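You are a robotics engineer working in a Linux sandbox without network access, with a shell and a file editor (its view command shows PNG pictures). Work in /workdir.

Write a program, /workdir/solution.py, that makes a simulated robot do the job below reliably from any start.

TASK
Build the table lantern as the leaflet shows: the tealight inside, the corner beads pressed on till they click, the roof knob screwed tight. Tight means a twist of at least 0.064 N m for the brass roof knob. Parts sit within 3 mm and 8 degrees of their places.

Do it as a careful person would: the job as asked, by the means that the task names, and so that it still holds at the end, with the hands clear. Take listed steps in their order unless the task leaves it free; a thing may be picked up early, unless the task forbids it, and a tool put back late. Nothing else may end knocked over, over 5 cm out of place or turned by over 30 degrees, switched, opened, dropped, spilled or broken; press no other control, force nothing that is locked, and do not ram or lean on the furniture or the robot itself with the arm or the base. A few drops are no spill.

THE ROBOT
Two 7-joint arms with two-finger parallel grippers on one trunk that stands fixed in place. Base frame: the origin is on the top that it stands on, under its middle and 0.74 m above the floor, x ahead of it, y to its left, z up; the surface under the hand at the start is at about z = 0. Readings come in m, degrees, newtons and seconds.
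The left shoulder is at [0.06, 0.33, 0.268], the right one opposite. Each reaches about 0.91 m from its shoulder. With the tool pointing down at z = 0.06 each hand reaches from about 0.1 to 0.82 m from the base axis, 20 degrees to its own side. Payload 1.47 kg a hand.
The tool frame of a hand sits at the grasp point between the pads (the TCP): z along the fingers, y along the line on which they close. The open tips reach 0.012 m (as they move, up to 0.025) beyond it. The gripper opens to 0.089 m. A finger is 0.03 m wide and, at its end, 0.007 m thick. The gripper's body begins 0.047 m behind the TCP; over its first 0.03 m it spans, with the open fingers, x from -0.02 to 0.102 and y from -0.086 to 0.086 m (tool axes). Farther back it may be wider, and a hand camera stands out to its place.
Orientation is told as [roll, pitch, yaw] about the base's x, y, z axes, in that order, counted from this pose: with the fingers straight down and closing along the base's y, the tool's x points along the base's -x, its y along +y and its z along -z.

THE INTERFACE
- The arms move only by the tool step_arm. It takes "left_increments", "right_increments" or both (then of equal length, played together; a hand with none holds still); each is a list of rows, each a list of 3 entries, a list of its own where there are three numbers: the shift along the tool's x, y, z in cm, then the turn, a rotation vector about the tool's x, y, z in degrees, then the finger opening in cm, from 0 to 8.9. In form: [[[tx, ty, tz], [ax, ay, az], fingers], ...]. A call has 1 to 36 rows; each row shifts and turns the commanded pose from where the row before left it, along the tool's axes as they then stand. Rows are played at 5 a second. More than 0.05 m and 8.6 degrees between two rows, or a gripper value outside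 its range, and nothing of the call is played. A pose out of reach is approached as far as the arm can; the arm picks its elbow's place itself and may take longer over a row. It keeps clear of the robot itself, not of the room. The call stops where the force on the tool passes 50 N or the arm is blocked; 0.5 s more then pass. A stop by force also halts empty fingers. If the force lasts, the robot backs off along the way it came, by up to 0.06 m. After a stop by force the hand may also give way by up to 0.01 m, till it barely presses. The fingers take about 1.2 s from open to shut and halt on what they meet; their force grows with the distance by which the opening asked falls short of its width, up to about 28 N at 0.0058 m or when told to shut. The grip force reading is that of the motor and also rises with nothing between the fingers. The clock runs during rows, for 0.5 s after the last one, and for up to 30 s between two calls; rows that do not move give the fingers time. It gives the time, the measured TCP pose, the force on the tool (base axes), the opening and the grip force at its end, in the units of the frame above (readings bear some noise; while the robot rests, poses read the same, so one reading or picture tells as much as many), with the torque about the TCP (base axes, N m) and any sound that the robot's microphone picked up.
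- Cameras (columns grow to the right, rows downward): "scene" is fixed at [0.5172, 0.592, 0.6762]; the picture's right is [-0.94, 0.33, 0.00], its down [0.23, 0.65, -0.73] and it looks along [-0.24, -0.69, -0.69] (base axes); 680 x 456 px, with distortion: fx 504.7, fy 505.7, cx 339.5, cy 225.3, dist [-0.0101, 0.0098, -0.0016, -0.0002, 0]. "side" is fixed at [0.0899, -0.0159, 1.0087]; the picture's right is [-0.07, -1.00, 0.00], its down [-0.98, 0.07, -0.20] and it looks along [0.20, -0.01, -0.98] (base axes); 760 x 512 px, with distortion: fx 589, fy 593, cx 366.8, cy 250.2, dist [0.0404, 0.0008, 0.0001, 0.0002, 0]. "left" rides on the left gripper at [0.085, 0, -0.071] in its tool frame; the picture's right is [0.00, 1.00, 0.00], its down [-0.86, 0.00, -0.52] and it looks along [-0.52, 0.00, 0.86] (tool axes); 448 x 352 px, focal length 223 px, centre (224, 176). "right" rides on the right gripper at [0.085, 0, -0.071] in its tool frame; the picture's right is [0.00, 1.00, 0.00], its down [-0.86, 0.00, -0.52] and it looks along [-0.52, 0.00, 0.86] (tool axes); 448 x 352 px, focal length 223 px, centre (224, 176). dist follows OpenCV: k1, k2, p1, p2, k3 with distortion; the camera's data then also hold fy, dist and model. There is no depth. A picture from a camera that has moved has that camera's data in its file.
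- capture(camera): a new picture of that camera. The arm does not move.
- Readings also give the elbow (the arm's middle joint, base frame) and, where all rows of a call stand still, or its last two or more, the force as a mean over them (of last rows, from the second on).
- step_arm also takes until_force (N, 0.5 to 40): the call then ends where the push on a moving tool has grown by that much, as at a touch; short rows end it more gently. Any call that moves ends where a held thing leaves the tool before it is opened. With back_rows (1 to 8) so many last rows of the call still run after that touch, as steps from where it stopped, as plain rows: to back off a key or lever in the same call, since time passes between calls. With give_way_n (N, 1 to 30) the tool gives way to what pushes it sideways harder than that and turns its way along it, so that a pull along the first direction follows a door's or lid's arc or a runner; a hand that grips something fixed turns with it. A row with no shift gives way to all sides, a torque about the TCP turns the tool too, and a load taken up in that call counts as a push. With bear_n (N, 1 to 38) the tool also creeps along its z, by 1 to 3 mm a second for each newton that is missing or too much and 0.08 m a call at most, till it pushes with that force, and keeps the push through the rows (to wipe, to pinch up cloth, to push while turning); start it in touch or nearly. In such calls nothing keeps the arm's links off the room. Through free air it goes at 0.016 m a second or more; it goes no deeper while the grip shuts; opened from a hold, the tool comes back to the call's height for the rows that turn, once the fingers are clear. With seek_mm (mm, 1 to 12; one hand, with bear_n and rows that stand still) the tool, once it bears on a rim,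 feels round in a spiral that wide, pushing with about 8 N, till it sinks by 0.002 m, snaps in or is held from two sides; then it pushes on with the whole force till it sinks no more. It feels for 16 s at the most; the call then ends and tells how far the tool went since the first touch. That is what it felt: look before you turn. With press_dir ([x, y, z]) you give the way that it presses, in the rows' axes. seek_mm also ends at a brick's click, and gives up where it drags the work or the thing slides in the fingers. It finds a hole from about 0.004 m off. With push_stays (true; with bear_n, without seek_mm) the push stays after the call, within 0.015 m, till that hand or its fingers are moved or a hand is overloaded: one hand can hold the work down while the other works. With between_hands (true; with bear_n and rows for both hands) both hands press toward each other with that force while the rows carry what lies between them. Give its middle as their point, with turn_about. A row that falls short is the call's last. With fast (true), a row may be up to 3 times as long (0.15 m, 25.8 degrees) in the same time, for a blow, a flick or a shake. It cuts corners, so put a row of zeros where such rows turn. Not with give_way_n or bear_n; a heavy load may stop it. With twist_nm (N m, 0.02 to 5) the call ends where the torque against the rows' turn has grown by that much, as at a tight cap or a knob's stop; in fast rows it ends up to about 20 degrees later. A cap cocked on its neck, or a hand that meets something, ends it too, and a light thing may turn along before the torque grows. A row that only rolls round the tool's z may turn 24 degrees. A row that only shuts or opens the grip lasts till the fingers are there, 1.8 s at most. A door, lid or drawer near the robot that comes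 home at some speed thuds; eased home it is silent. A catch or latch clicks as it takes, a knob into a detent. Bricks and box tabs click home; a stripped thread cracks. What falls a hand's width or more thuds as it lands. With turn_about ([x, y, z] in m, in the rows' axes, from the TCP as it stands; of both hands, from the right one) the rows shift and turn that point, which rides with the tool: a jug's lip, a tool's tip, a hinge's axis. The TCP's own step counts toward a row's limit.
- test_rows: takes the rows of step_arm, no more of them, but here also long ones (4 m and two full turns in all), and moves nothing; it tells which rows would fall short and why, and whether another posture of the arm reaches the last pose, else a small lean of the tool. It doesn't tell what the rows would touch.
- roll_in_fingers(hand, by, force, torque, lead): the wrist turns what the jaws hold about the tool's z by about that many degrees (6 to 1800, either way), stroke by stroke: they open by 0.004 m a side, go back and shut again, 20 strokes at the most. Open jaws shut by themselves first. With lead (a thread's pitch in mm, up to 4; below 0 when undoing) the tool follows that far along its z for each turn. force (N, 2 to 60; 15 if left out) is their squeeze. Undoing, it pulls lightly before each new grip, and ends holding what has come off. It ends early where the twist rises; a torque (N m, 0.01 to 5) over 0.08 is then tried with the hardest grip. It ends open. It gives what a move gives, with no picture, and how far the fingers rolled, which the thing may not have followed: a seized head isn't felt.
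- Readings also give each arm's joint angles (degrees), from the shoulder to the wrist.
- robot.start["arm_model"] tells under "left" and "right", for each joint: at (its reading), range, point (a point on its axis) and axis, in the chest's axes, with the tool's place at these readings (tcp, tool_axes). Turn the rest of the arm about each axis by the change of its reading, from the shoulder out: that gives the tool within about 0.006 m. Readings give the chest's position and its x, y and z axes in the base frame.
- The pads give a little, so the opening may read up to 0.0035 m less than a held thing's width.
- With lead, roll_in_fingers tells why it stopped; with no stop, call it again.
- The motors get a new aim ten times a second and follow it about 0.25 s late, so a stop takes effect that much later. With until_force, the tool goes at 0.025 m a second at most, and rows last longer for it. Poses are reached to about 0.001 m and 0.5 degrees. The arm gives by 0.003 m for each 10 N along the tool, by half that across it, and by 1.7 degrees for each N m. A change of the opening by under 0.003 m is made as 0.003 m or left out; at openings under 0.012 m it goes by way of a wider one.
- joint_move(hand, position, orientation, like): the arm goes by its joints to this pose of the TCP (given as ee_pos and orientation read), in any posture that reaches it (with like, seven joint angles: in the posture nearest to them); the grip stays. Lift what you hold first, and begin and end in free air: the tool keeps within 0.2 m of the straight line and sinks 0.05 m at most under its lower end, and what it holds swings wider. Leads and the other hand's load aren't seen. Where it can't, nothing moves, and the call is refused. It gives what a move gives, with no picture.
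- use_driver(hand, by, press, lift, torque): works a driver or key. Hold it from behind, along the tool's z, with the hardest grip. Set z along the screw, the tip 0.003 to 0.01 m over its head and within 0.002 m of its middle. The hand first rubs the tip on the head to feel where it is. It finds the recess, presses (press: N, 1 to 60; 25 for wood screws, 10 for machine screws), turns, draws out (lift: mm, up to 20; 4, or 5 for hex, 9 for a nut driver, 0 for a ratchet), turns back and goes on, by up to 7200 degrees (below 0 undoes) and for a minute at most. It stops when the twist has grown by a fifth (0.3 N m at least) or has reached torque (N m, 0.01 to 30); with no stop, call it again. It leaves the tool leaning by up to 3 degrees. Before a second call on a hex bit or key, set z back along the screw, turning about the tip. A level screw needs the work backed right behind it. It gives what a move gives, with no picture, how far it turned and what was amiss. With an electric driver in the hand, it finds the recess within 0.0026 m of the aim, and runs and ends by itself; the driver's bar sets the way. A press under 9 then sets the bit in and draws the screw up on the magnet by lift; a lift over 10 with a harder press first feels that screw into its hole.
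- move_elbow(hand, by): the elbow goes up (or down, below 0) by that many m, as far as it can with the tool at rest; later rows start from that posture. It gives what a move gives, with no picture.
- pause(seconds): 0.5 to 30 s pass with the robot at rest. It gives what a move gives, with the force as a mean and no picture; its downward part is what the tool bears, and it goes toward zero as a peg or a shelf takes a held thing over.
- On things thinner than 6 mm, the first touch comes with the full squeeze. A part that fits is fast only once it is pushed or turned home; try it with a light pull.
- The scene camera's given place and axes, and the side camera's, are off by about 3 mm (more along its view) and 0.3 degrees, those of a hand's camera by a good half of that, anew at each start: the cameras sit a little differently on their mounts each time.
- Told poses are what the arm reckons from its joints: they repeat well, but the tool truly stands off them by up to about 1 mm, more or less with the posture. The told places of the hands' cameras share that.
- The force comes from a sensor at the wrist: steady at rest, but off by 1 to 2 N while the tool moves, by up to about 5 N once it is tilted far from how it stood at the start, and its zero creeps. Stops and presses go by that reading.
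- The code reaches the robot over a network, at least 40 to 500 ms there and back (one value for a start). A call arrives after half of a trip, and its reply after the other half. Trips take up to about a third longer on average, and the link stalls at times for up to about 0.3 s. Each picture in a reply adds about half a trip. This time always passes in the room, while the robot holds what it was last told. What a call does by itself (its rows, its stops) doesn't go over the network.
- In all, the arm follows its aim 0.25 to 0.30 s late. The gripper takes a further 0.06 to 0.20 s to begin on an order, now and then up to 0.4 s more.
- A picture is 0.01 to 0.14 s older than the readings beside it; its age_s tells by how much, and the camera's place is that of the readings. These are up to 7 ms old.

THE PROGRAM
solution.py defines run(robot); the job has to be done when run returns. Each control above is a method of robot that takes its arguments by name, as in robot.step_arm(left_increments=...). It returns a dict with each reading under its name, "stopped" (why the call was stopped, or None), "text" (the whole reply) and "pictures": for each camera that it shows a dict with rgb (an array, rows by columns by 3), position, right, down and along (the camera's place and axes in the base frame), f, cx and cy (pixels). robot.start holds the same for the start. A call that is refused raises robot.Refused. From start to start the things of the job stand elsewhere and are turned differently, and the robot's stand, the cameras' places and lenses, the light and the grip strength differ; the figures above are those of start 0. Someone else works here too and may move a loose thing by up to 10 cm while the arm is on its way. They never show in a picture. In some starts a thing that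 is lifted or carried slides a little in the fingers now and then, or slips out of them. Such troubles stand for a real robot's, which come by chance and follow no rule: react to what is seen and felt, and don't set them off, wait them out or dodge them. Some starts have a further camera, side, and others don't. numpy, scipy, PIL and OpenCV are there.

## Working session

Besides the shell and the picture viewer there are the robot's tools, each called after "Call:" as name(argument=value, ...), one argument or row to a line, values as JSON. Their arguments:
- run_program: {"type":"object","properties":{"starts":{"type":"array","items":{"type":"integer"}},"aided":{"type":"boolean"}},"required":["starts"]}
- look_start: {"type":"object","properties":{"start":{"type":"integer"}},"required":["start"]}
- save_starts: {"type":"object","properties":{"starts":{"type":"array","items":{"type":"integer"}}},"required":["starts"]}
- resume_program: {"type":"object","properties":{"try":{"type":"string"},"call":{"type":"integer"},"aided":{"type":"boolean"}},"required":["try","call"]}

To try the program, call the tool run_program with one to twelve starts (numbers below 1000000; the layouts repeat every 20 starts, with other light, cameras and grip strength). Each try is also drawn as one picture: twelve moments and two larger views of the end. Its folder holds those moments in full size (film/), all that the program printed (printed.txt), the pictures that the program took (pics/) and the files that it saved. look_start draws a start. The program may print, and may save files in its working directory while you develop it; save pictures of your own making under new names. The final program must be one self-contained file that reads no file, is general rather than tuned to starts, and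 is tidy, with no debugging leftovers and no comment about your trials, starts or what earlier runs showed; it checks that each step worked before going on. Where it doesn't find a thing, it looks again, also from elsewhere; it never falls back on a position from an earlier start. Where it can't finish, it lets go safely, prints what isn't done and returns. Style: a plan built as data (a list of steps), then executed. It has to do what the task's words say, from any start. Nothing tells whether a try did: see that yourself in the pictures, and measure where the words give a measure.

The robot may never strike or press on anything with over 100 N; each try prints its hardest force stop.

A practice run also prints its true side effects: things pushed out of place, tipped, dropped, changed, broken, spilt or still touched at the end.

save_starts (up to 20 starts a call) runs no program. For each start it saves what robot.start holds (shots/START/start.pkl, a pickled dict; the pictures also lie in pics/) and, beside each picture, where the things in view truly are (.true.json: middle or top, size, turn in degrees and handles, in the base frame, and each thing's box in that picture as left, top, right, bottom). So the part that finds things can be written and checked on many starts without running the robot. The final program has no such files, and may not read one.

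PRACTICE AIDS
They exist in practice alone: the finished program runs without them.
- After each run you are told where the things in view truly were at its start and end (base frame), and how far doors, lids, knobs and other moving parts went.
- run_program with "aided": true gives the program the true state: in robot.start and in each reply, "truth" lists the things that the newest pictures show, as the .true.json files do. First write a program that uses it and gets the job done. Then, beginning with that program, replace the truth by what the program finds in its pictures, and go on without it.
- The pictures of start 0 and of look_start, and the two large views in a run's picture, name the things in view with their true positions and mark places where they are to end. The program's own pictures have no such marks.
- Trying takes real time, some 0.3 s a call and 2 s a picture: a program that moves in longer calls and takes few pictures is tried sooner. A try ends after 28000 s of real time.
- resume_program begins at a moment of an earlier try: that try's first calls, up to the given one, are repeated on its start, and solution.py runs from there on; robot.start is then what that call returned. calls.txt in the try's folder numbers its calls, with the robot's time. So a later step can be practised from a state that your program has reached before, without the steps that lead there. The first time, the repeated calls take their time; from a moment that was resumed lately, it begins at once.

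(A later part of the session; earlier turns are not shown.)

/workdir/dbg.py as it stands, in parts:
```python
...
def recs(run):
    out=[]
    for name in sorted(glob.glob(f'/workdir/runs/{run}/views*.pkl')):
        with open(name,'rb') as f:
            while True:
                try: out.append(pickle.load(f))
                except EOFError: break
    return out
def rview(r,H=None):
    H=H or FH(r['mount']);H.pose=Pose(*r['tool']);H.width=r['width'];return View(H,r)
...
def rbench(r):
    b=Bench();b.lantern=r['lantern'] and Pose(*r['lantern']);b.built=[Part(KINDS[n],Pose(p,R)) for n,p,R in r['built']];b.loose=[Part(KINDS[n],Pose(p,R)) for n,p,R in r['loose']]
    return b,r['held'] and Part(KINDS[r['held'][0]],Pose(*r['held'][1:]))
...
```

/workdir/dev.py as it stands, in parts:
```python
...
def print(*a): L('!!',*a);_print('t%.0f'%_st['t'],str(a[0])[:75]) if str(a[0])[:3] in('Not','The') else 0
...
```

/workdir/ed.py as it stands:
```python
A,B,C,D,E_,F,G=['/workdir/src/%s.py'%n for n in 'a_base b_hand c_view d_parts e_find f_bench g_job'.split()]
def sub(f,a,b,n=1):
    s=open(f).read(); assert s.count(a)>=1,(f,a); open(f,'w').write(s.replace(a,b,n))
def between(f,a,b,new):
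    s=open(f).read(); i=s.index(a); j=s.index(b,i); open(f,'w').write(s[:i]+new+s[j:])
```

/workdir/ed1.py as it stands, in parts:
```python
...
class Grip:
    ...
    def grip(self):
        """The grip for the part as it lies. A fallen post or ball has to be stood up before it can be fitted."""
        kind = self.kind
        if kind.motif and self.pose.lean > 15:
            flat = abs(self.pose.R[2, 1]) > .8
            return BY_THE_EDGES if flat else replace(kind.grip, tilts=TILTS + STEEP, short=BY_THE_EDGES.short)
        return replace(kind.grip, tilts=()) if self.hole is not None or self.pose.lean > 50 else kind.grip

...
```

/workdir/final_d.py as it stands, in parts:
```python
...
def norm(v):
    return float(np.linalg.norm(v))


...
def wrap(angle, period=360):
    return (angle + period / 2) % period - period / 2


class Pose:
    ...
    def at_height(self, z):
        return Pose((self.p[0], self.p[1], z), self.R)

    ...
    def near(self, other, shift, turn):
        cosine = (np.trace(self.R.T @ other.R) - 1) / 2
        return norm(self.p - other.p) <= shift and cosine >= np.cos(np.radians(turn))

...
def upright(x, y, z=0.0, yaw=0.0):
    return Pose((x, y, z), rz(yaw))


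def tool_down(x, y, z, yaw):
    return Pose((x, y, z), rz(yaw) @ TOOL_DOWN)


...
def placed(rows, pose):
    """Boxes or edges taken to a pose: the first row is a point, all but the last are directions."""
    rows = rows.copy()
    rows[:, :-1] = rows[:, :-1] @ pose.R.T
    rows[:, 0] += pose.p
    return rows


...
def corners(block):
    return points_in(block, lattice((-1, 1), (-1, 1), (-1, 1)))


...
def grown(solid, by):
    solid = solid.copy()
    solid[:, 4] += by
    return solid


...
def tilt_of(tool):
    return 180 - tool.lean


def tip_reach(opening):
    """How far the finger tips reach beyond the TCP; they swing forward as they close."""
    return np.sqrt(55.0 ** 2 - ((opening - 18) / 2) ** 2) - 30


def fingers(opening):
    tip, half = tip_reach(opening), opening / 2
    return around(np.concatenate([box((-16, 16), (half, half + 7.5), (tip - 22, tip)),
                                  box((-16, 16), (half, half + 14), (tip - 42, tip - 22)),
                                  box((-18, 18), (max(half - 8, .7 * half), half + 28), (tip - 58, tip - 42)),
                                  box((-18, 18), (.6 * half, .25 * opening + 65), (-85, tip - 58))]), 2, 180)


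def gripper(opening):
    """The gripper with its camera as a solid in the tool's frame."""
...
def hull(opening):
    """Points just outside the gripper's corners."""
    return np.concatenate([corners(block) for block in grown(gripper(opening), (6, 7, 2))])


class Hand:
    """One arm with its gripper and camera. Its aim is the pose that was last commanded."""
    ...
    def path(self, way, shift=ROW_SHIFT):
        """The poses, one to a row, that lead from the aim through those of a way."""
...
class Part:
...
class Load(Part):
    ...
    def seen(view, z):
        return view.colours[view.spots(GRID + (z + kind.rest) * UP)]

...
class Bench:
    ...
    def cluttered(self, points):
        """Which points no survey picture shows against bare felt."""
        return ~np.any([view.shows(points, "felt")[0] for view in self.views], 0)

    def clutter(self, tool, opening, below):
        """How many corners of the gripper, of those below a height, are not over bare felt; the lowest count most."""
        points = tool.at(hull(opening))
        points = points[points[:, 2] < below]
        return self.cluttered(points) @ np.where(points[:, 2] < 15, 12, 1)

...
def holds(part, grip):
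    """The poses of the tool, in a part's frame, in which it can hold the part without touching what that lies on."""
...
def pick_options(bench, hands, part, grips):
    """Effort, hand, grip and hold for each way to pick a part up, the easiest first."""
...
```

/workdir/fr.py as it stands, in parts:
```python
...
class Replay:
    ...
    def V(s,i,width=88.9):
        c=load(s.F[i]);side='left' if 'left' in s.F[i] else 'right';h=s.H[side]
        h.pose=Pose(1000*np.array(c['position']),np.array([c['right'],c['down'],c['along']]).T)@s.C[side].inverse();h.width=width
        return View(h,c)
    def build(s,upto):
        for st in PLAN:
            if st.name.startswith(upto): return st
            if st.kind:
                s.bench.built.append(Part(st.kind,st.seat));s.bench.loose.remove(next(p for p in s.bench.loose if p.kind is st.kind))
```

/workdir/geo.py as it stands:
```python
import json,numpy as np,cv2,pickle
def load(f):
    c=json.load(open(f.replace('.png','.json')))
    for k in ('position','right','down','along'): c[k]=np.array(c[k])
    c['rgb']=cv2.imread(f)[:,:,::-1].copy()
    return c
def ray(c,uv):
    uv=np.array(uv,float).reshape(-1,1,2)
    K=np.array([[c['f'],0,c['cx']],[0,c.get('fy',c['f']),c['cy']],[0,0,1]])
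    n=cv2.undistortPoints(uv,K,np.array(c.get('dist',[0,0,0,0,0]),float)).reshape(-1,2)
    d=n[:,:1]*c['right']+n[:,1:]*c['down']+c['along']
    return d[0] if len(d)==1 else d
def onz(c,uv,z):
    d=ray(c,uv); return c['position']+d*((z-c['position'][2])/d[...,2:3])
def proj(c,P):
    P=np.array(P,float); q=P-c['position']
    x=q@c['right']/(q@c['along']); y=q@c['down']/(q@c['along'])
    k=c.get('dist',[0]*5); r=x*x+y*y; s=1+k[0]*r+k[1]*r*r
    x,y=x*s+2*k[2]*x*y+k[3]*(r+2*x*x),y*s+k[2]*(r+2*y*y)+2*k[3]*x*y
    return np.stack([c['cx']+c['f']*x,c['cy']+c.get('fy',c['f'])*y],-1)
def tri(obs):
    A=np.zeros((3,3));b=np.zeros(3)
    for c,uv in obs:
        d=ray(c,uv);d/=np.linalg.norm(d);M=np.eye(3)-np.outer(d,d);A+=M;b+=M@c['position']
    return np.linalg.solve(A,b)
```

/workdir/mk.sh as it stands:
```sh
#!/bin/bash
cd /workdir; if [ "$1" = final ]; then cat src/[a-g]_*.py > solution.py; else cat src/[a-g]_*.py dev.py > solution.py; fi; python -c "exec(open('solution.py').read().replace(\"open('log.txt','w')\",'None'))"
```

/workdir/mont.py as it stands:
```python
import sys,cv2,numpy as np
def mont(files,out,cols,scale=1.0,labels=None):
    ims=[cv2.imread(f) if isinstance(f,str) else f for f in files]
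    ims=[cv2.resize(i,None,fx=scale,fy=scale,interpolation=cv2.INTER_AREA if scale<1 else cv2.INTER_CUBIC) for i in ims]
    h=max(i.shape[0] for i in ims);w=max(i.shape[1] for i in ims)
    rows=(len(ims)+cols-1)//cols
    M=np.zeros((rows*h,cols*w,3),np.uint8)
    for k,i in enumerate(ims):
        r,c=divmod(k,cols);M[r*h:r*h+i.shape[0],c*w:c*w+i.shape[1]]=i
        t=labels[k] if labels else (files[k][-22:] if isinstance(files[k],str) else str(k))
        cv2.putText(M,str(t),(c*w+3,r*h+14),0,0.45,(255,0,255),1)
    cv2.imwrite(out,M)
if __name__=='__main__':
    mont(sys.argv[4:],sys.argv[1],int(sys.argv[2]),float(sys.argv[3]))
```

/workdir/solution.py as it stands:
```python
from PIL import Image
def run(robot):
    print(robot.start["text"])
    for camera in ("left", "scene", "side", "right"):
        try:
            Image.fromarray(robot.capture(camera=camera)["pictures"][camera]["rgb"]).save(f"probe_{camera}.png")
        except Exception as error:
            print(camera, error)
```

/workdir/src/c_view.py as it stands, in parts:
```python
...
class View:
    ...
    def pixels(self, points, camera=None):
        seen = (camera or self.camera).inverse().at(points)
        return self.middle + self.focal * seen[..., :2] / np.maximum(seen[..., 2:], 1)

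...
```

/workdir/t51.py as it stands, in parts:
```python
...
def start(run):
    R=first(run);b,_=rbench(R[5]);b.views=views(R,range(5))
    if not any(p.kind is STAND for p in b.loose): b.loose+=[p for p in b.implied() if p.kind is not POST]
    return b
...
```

```bash
cd /workdir && ./mk.sh final; ls runs/058_start205; cat > t89.py <<'E'
from fr import *
R=Replay('056',205);b=R.bench
tool=tool_down(308,339.1,35.1,-179.9);goal=upright(308,340)@list(holds(Part(BEAD,upright(308,340)),BEAD.grip))[0];goal=tool.at_height(goal.p[2]);print(goal.p,tip_reach(32))
P=goal.at(hull(32));P=P[P[:,2]<30];print(np.c_[P,b.cluttered(P)]);print(b.clutter(goal,32,200))
ims=[cv2.imread(f'runs/058_start205/probe_{c}.png') for c in('left',)];ims[0]=cv2.resize(ims[0][100:330,100:350],None,fx=2.2,fy=2.2)
for i in (0,1,76,77):
    v=R.V(i,88.9 if i<5 else 32);k=5 if i<5 else 3;c=v.pixels(vec(308,340,0)[None])[0].astype(int);r=250//k
    im=cv2.resize(v.image[:,:,::-1].astype(np.uint8),None,fx=k,fy=k,interpolation=cv2.INTER_CUBIC)
    for p,q in zip(P,b.cluttered(P)):
        if p[2]<15:
            for z,col in((p[2],(0,0,255) if q else (255,0,0)),(12,(0,255,255))): cv2.circle(im,tuple(np.round((v.pixels(vec(*p[:2],z)[None])[0]+.5)*k).astype(int).tolist()),3,col,-1)
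    ims.append(im[max(0,c[1]-r)*k:(c[1]+r)*k,max(0,c[0]-r)*k:(c[0]+r)*k])
mont(ims,'v/a.png',3,1,None)
st=R.build('bead 1');bead=min((p for p in b.loose if p.kind is BEAD),key=lambda p:norm(p.pose.p-(308,340,0)));bead.pose=upright(308,339.5)
for c,h,g,hold in pick_options(b,R.job.hands[::-1],bead,[BEAD.grip])[:14]:
    t=bead.pose@hold;print('%.1f'%c,h.side,'yaw %.0f tilt %.0f'%(t.yaw,tilt_of(t)),b.clutter(t,32,200),b.clutter(t,32,15))
E
python3 t89.py
```

```text
calls.txt
film
film.png
pics
printed.txt
probe_left.png
probe_right.png
probe_scene.png
probe_side.png
solution.py
[308.   339.1   26.49] 24.55272678794342
[[286.02 330.06  25.94   0.  ]
 [286.02 330.06  -0.06   0.  ]
 [330.02 330.14  25.94   0.  ]
 [330.02 330.14  -0.06   0.  ]
 [286.05 308.56  25.94   0.  ]
 [286.05 308.56  -0.06   0.  ]
 [330.05 308.64  25.94   0.  ]
 [330.05 308.64  -0.06   0.  ]
 [286.02 330.06  21.94   0.  ]
 [330.02 330.14  21.94   0.  ]
 [286.06 302.06  21.94   0.  ]
 [330.06 302.14  21.94   0.  ]
 [329.98 348.14  25.94   0.  ]
 [329.98 348.14  -0.06   0.  ]
 [285.98 348.06  25.94   0.  ]
 [285.98 348.06  -0.06   0.  ]
 [329.95 369.64  25.94   1.  ]
 [329.95 369.64  -0.06   0.  ]
 [285.95 369.56  25.94   0.  ]
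 [285.95 369.56  -0.06   0.  ]
 [329.98 348.14  21.94   0.  ]
 [285.98 348.06  21.94   0.  ]
 [329.94 376.14  21.94   1.  ]
 [285.94 376.06  21.94   0.  ]]
30
16.3 left yaw 60 tilt 0 31 0
21.4 left yaw 90 tilt 0 41 0
21.9 left yaw -120 tilt 0 36 0
23.7 left yaw -180 tilt 0 42 12
24.1 left yaw -210 tilt 0 44 12
25.0 left yaw -240 tilt 0 47 12
26.0 left yaw -90 tilt 0 43 0
26.8 left yaw -150 tilt 0 47 12
29.1 left yaw -60 tilt 0 48 12
32.7 left yaw -180 tilt 10 30 0
34.3 left yaw -30 tilt 0 46 12
35.1 left yaw -210 tilt 10 36 0
38.6 left yaw -90 tilt 10 38 0
41.5 left yaw -240 tilt 10 50 12
```

View /workdir/v/a.png

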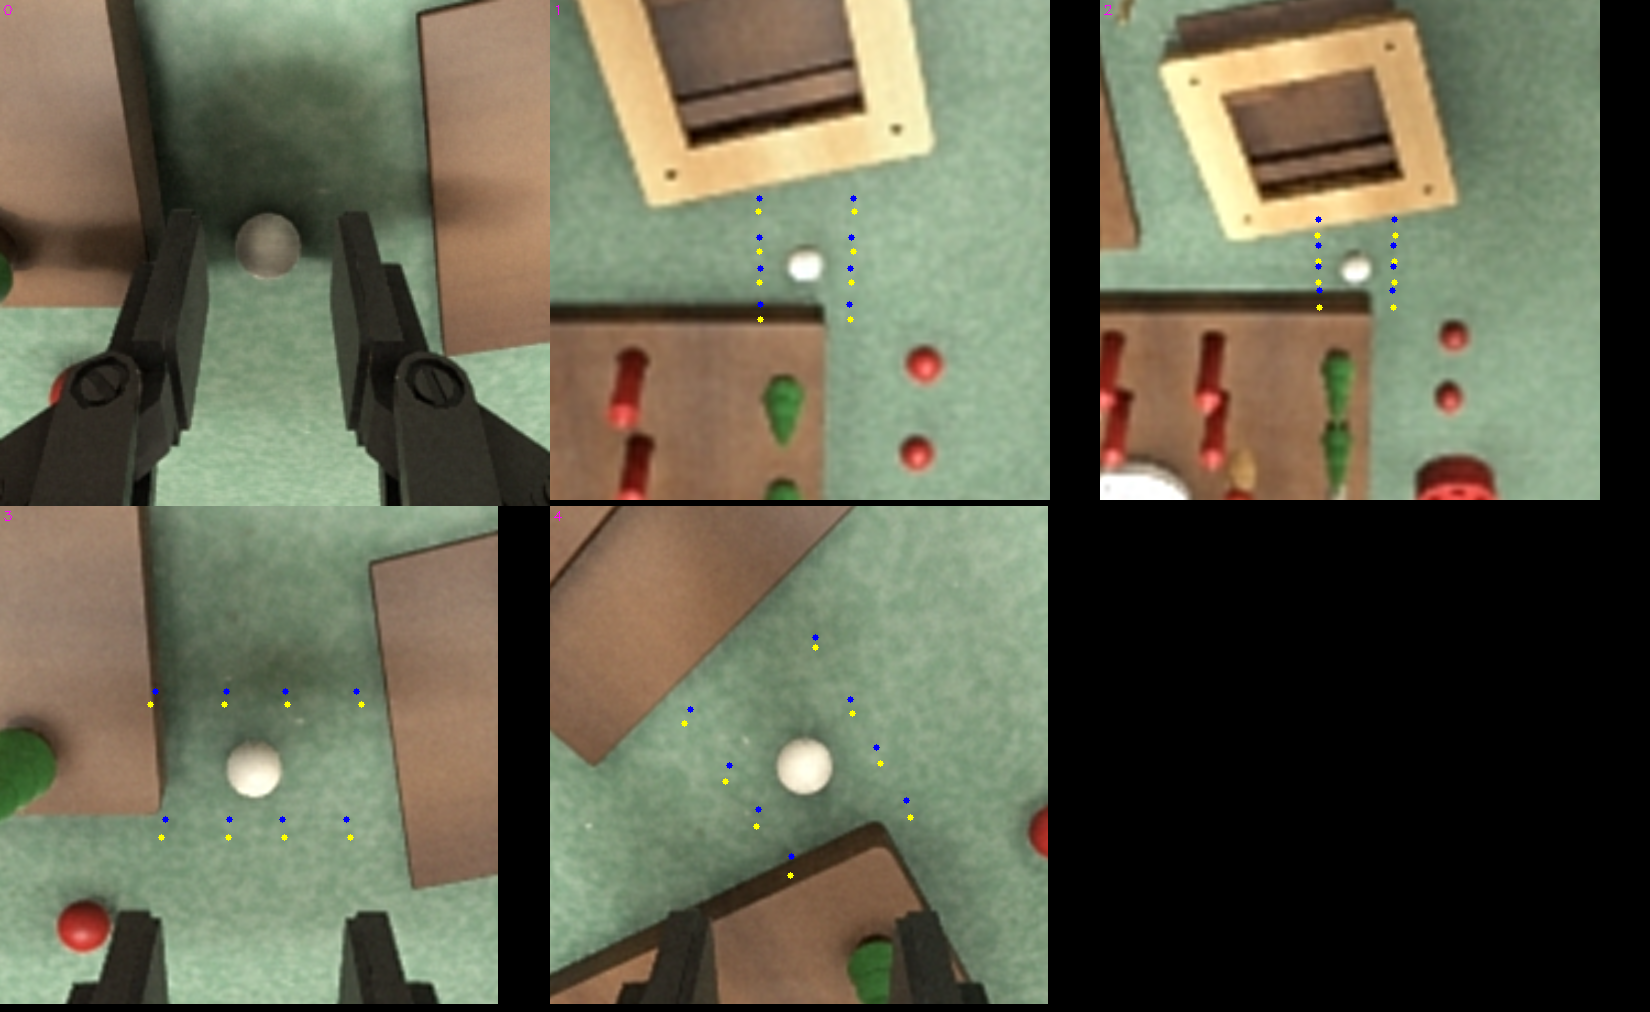

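```bash
cd /workdir && cat > t90.py <<'E'
import dbg
from fr import *
import os
def mk(y): return functools.cache(lambda o: np.concatenate([corners(k) for k in grown(gripper(o),(6,y,2))]))
H={7:mk(7),9:mk(9)}
st=pickle.load(open('shots/205/start.pkl','rb'));hands=[Hand(types.SimpleNamespace(start=st),s) for s in('left','right')]
n=0;ims=[];lab=[];seen=set()
for d in sorted(glob.glob('runs/04[1-9]_*')+glob.glob('runs/05[01]_*')):
    if not os.path.exists(d+'/views00.pkl'): continue
    rs=recs(d[5:]);views=[rview(r) for r in rs[:5]];prev=None
    for i,r in enumerate(rs):
        if r['tag']!=prev and r['tag'][:4] in('bead','knob','dish','teal'):
            b,_=rbench(r);b.views=views;kind={'bead':BEAD,'knob':KNOB,'dish':DISH,'teal':TEALIGHT}[r['tag'][:4]]
            ps=[p for p in b.loose if p.kind is kind]
            if ps:
                p=min(ps,key=lambda p:norm((p.pose.p-r['tool'][0])[:2]));out=[];hs=sorted(hands,key=lambda h:h.side!=r['side'])
                for y in H:
                    dbg.hull=H[y];o=pick_options(b,hs,p,[kind.grip])[:1];out+=[p.pose@o[0][3]] if o else []
                n+=1
                if out and not out[0].near(out[1],2,3):
                    print(d[5:],r['tag'][:6],p.pose.p.round(),[(round(wrap(t.yaw)),round(tilt_of(t))) for t in out],flush=True)
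                    key=(int(d.split('start')[1])%20,kind.name,*(p.pose.p//40))
                    if key not in seen:
                        seen.add(key);v=rview(r);im=r['rgb'][:,:,::-1].copy()
                        for t,col in zip(out,((0,0,255),(255,0,0))):
                            for f in placed(fingers(kind.grip.opening),t)[::4]:
                                c=corners(f);c=c[np.argsort(c[:,2])[:4]];cv2.polylines(im,[cv2.convexHull(np.int32(v.pixels(c)))],True,col,1)
                        ims.append(im[30:270,90:360]);lab.append(d[5:])
        prev=r['tag']
print(n);mont(ims[:30],'v/a.png',6,1.1,lab[:30])
E
timeout 570 python3 t90.py
```

```text
041_start77 dish i [ 223. -223.    0.] [(-120, 10), (-150, 10)]
041_start84 tealig [ 250. -500.    0.] [(30, 0), (60, 0)]
041_start84 bead 2 [ 361. -468.    0.] [(90, 0), (60, 0)]
041_start87 dish i [323. -75.   0.] [(90, 10), (60, 0)]
041_start88 bead 3 [ 272. -244.    0.] [(120, 40), (-30, 20)]
041_start90 bead 3 [490.  59.   0.] [(-120, 0), (-30, 0)]
041_start91 bead 1 [ 300. -162.    0.] [(120, 0), (-150, 0)]
042_start101 dish i [ 316. -147.    0.] [(90, 0), (30, 0)]
042_start103 bead 2 [232. -66.   0.] [(0, 20), (-30, 20)]
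042_start103 knob s [ 267. -492.    0.] [(0, 0), (90, 0)]
042_start124 tealig [ 249. -502.    0.] [(30, 0), (60, 0)]
042_start124 bead 3 [ 431. -243.    0.] [(120, 0), (60, 0)]
042_start92 dish i [  -6. -183.    0.] [(-90, 20), (-30, 20)]
042_start93 dish i [ 12. -97.   0.] [(90, 10), (60, 0)]
042_start97 dish i [ 224. -223.    0.] [(-120, 10), (-150, 10)]
042_start97 knob s [ 340. -215.    0.] [(150, 0), (-180, 0)]
042_start98 dish i [ 99. -47.   0.] [(150, 10), (120, 10)]
042_start98 bead 3 [475.  56.   0.] [(150, 0), (120, 0)]
042_start98 knob s [ 306. -241.    0.] [(-180, 0), (90, 0)]
043_start102 bead 2 [572. 339.   0.] [(60, 0), (-150, 0)]
043_start106 bead 2 [201. -45.   0.] [(120, 0), (150, 0)]
043_start107 bead 1 [ 317. -154.    0.] [(90, 0), (120, 0)]
043_start108 dish i [ 222. -164.    0.] [(150, 0), (120, 0)]
043_start109 bead 4 [ 248. -146.    0.] [(120, 20), (90, 10)]
043_start115 tealig [ 272. -196.    0.] [(90, 0), (60, 0)]
044_start107 bead 1 [ 317. -154.    0.] [(90, 0), (120, 0)]
044_start109 tealig [  95. -158.    0.] [(-90, 10), (-150, 20)]
044_start118 dish i [100. -47.   0.] [(150, 10), (120, 10)]
044_start118 knob s [ 303. -238.    0.] [(150, 0), (120, 0)]
044_start119 bead 4 [399. 133.   0.] [(-150, 20), (-150, 10)]
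044_start123 knob s [ 264. -492.    0.] [(0, 0), (150, 0)]
044_start125 bead 1 [ 219. -189.    0.] [(90, 0), (-120, 0)]
044_start125 bead 2 [309. 342.   0.] [(60, 0), (90, 0)]
046_start127 tealig [223. -44.   0.] [(0, 0), (30, 0)]
046_start130 bead 1 [ 554. -283.    0.] [(90, 0), (120, 0)]
046_start130 bead 4 [469. -33.   0.] [(0, 30), (-120, 30)]
046_start131 tealig [406. -28.   0.] [(150, 0), (120, 0)]
046_start131 bead 1 [ 303. -164.    0.] [(120, 0), (-150, 0)]
046_start134 dish i [ 347. -250.    0.] [(0, 10), (0, 0)]
046_start137 dish i [ 225. -223.    0.] [(-120, 10), (-150, 10)]
046_start137 bead 4 [474. -15.   0.] [(120, 20), (30, 0)]
046_start137 knob s [ 340. -215.    0.] [(150, 0), (120, 0)]
046_start138 dish i [100. -50.   0.] [(120, 10), (150, 10)]
046_start138 bead 4 [ 244. -105.    0.] [(120, 20), (90, 20)]
048_start143 tealig [ 313. -248.    0.] [(0, 0), (30, 0)]
049_start143 tealig [ 313. -248.    0.] [(0, 0), (30, 0)]
049_start143 bead 3 [ 594. -386.    0.] [(120, 0), (60, 0)]
049_start153 dish i [ 14. -95.   0.] [(120, 10), (90, 10)]
049_start153 bead 4 [410. -22.   0.] [(150, 20), (-150, 20)]
049_start155 knob s [ 573. -315.    0.] [(60, 0), (90, 0)]
049_start157 bead 3 [375. 317.   0.] [(60, 0), (120, 0)]
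049_start157 knob s [ 339. -215.    0.] [(150, 0), (-180, 0)]
049_start161 knob s [105. -87.   0.] [(-90, 0), (150, 0)]
050_start162 bead 3 [482. -55.   0.] [(120, 0), (-180, 0)]
050_start163 bead 2 [229. -65.   0.] [(0, 20), (-30, 20)]
050_start163 knob s [ 264. -492.    0.] [(0, 0), (90, 0)]
050_start164 bead 3 [ 434. -242.    0.] [(120, 0), (60, 0)]
050_start165 tealig [483.  37.   0.] [(120, 0), (150, 0)]
050_start166 dish i [ 290. -121.    0.] [(30, 0), (60, 0)]
050_start166 bead 3 [ 364. -122.    0.] [(90, 10), (120, 10)]
050_start171 bead 1 [ 302. -166.    0.] [(90, 0), (-150, 0)]
051_start141 dish i [ 319. -154.    0.] [(90, 0), (30, 0)]
051_start155 knob s [ 573. -314.    0.] [(60, 0), (90, 0)]
051_start173 dish i [ 15. -96.   0.] [(90, 10), (120, 10)]
051_start175 bead 2 [ 158. -206.    0.] [(-150, 20), (-120, 20)]
051_start177 dish i [ 226. -220.    0.] [(-150, 10), (-120, 10)]
674
```

View /workdir/v/a.png

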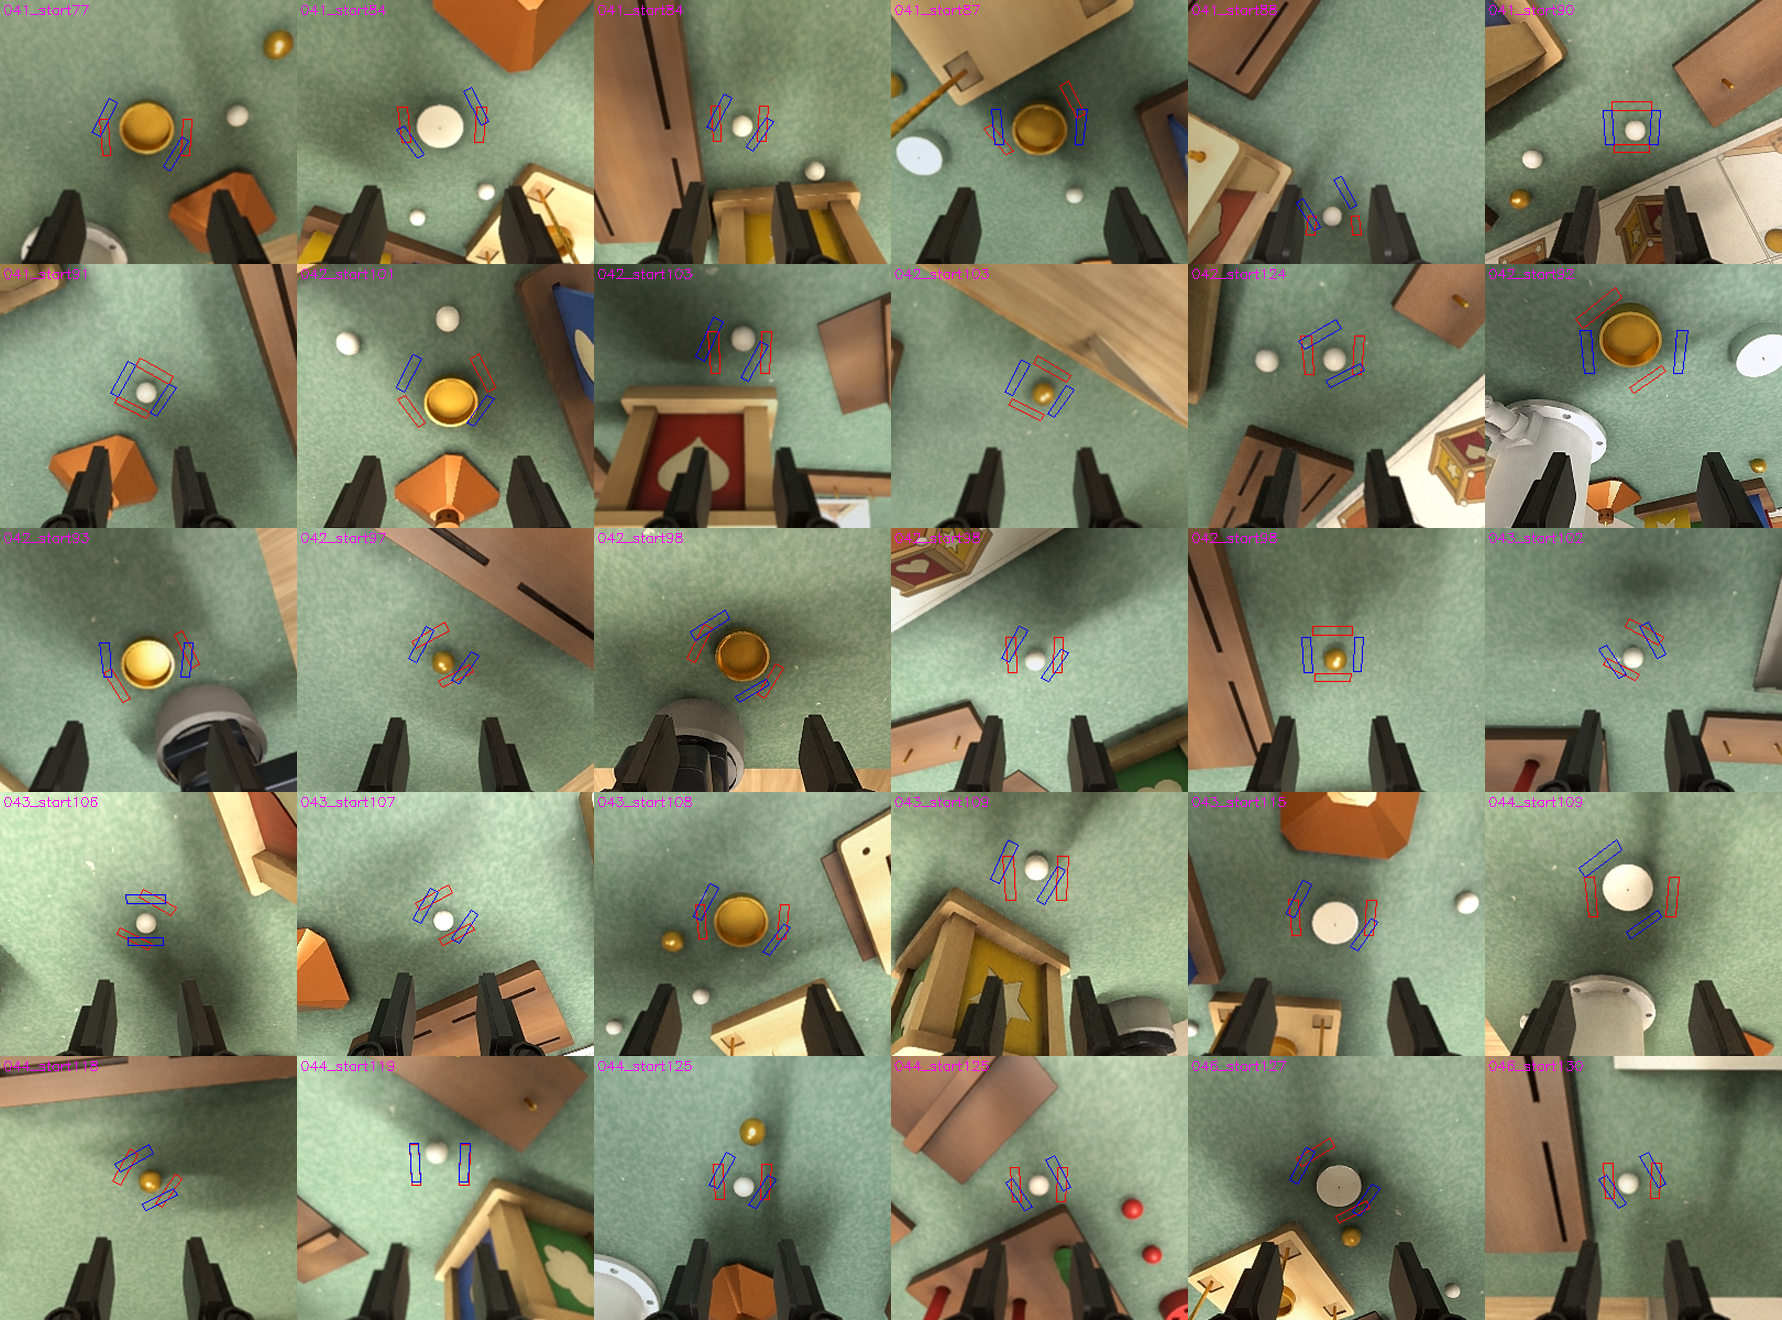

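```bash
cd /workdir && python3 - <<'E'
from ed import *
sub(B,"grown(gripper(opening), (6, 7, 2))","grown(gripper(opening), (6, 9, 2))")
E
./mk.sh final && cp solution.py final_e.py && diff final_d.py final_e.py
```

```text
244c244
<     return np.concatenate([corners(block) for block in grown(gripper(opening), (6, 7, 2))])
---
>     return np.concatenate([corners(block) for block in grown(gripper(opening), (6, 9, 2))])
426c426
<            "red": ((-20, 14), (.55, 1), (50, 999)),
---
>            "red": ((-20, 14), (.33, 1), (50, 999)),
```

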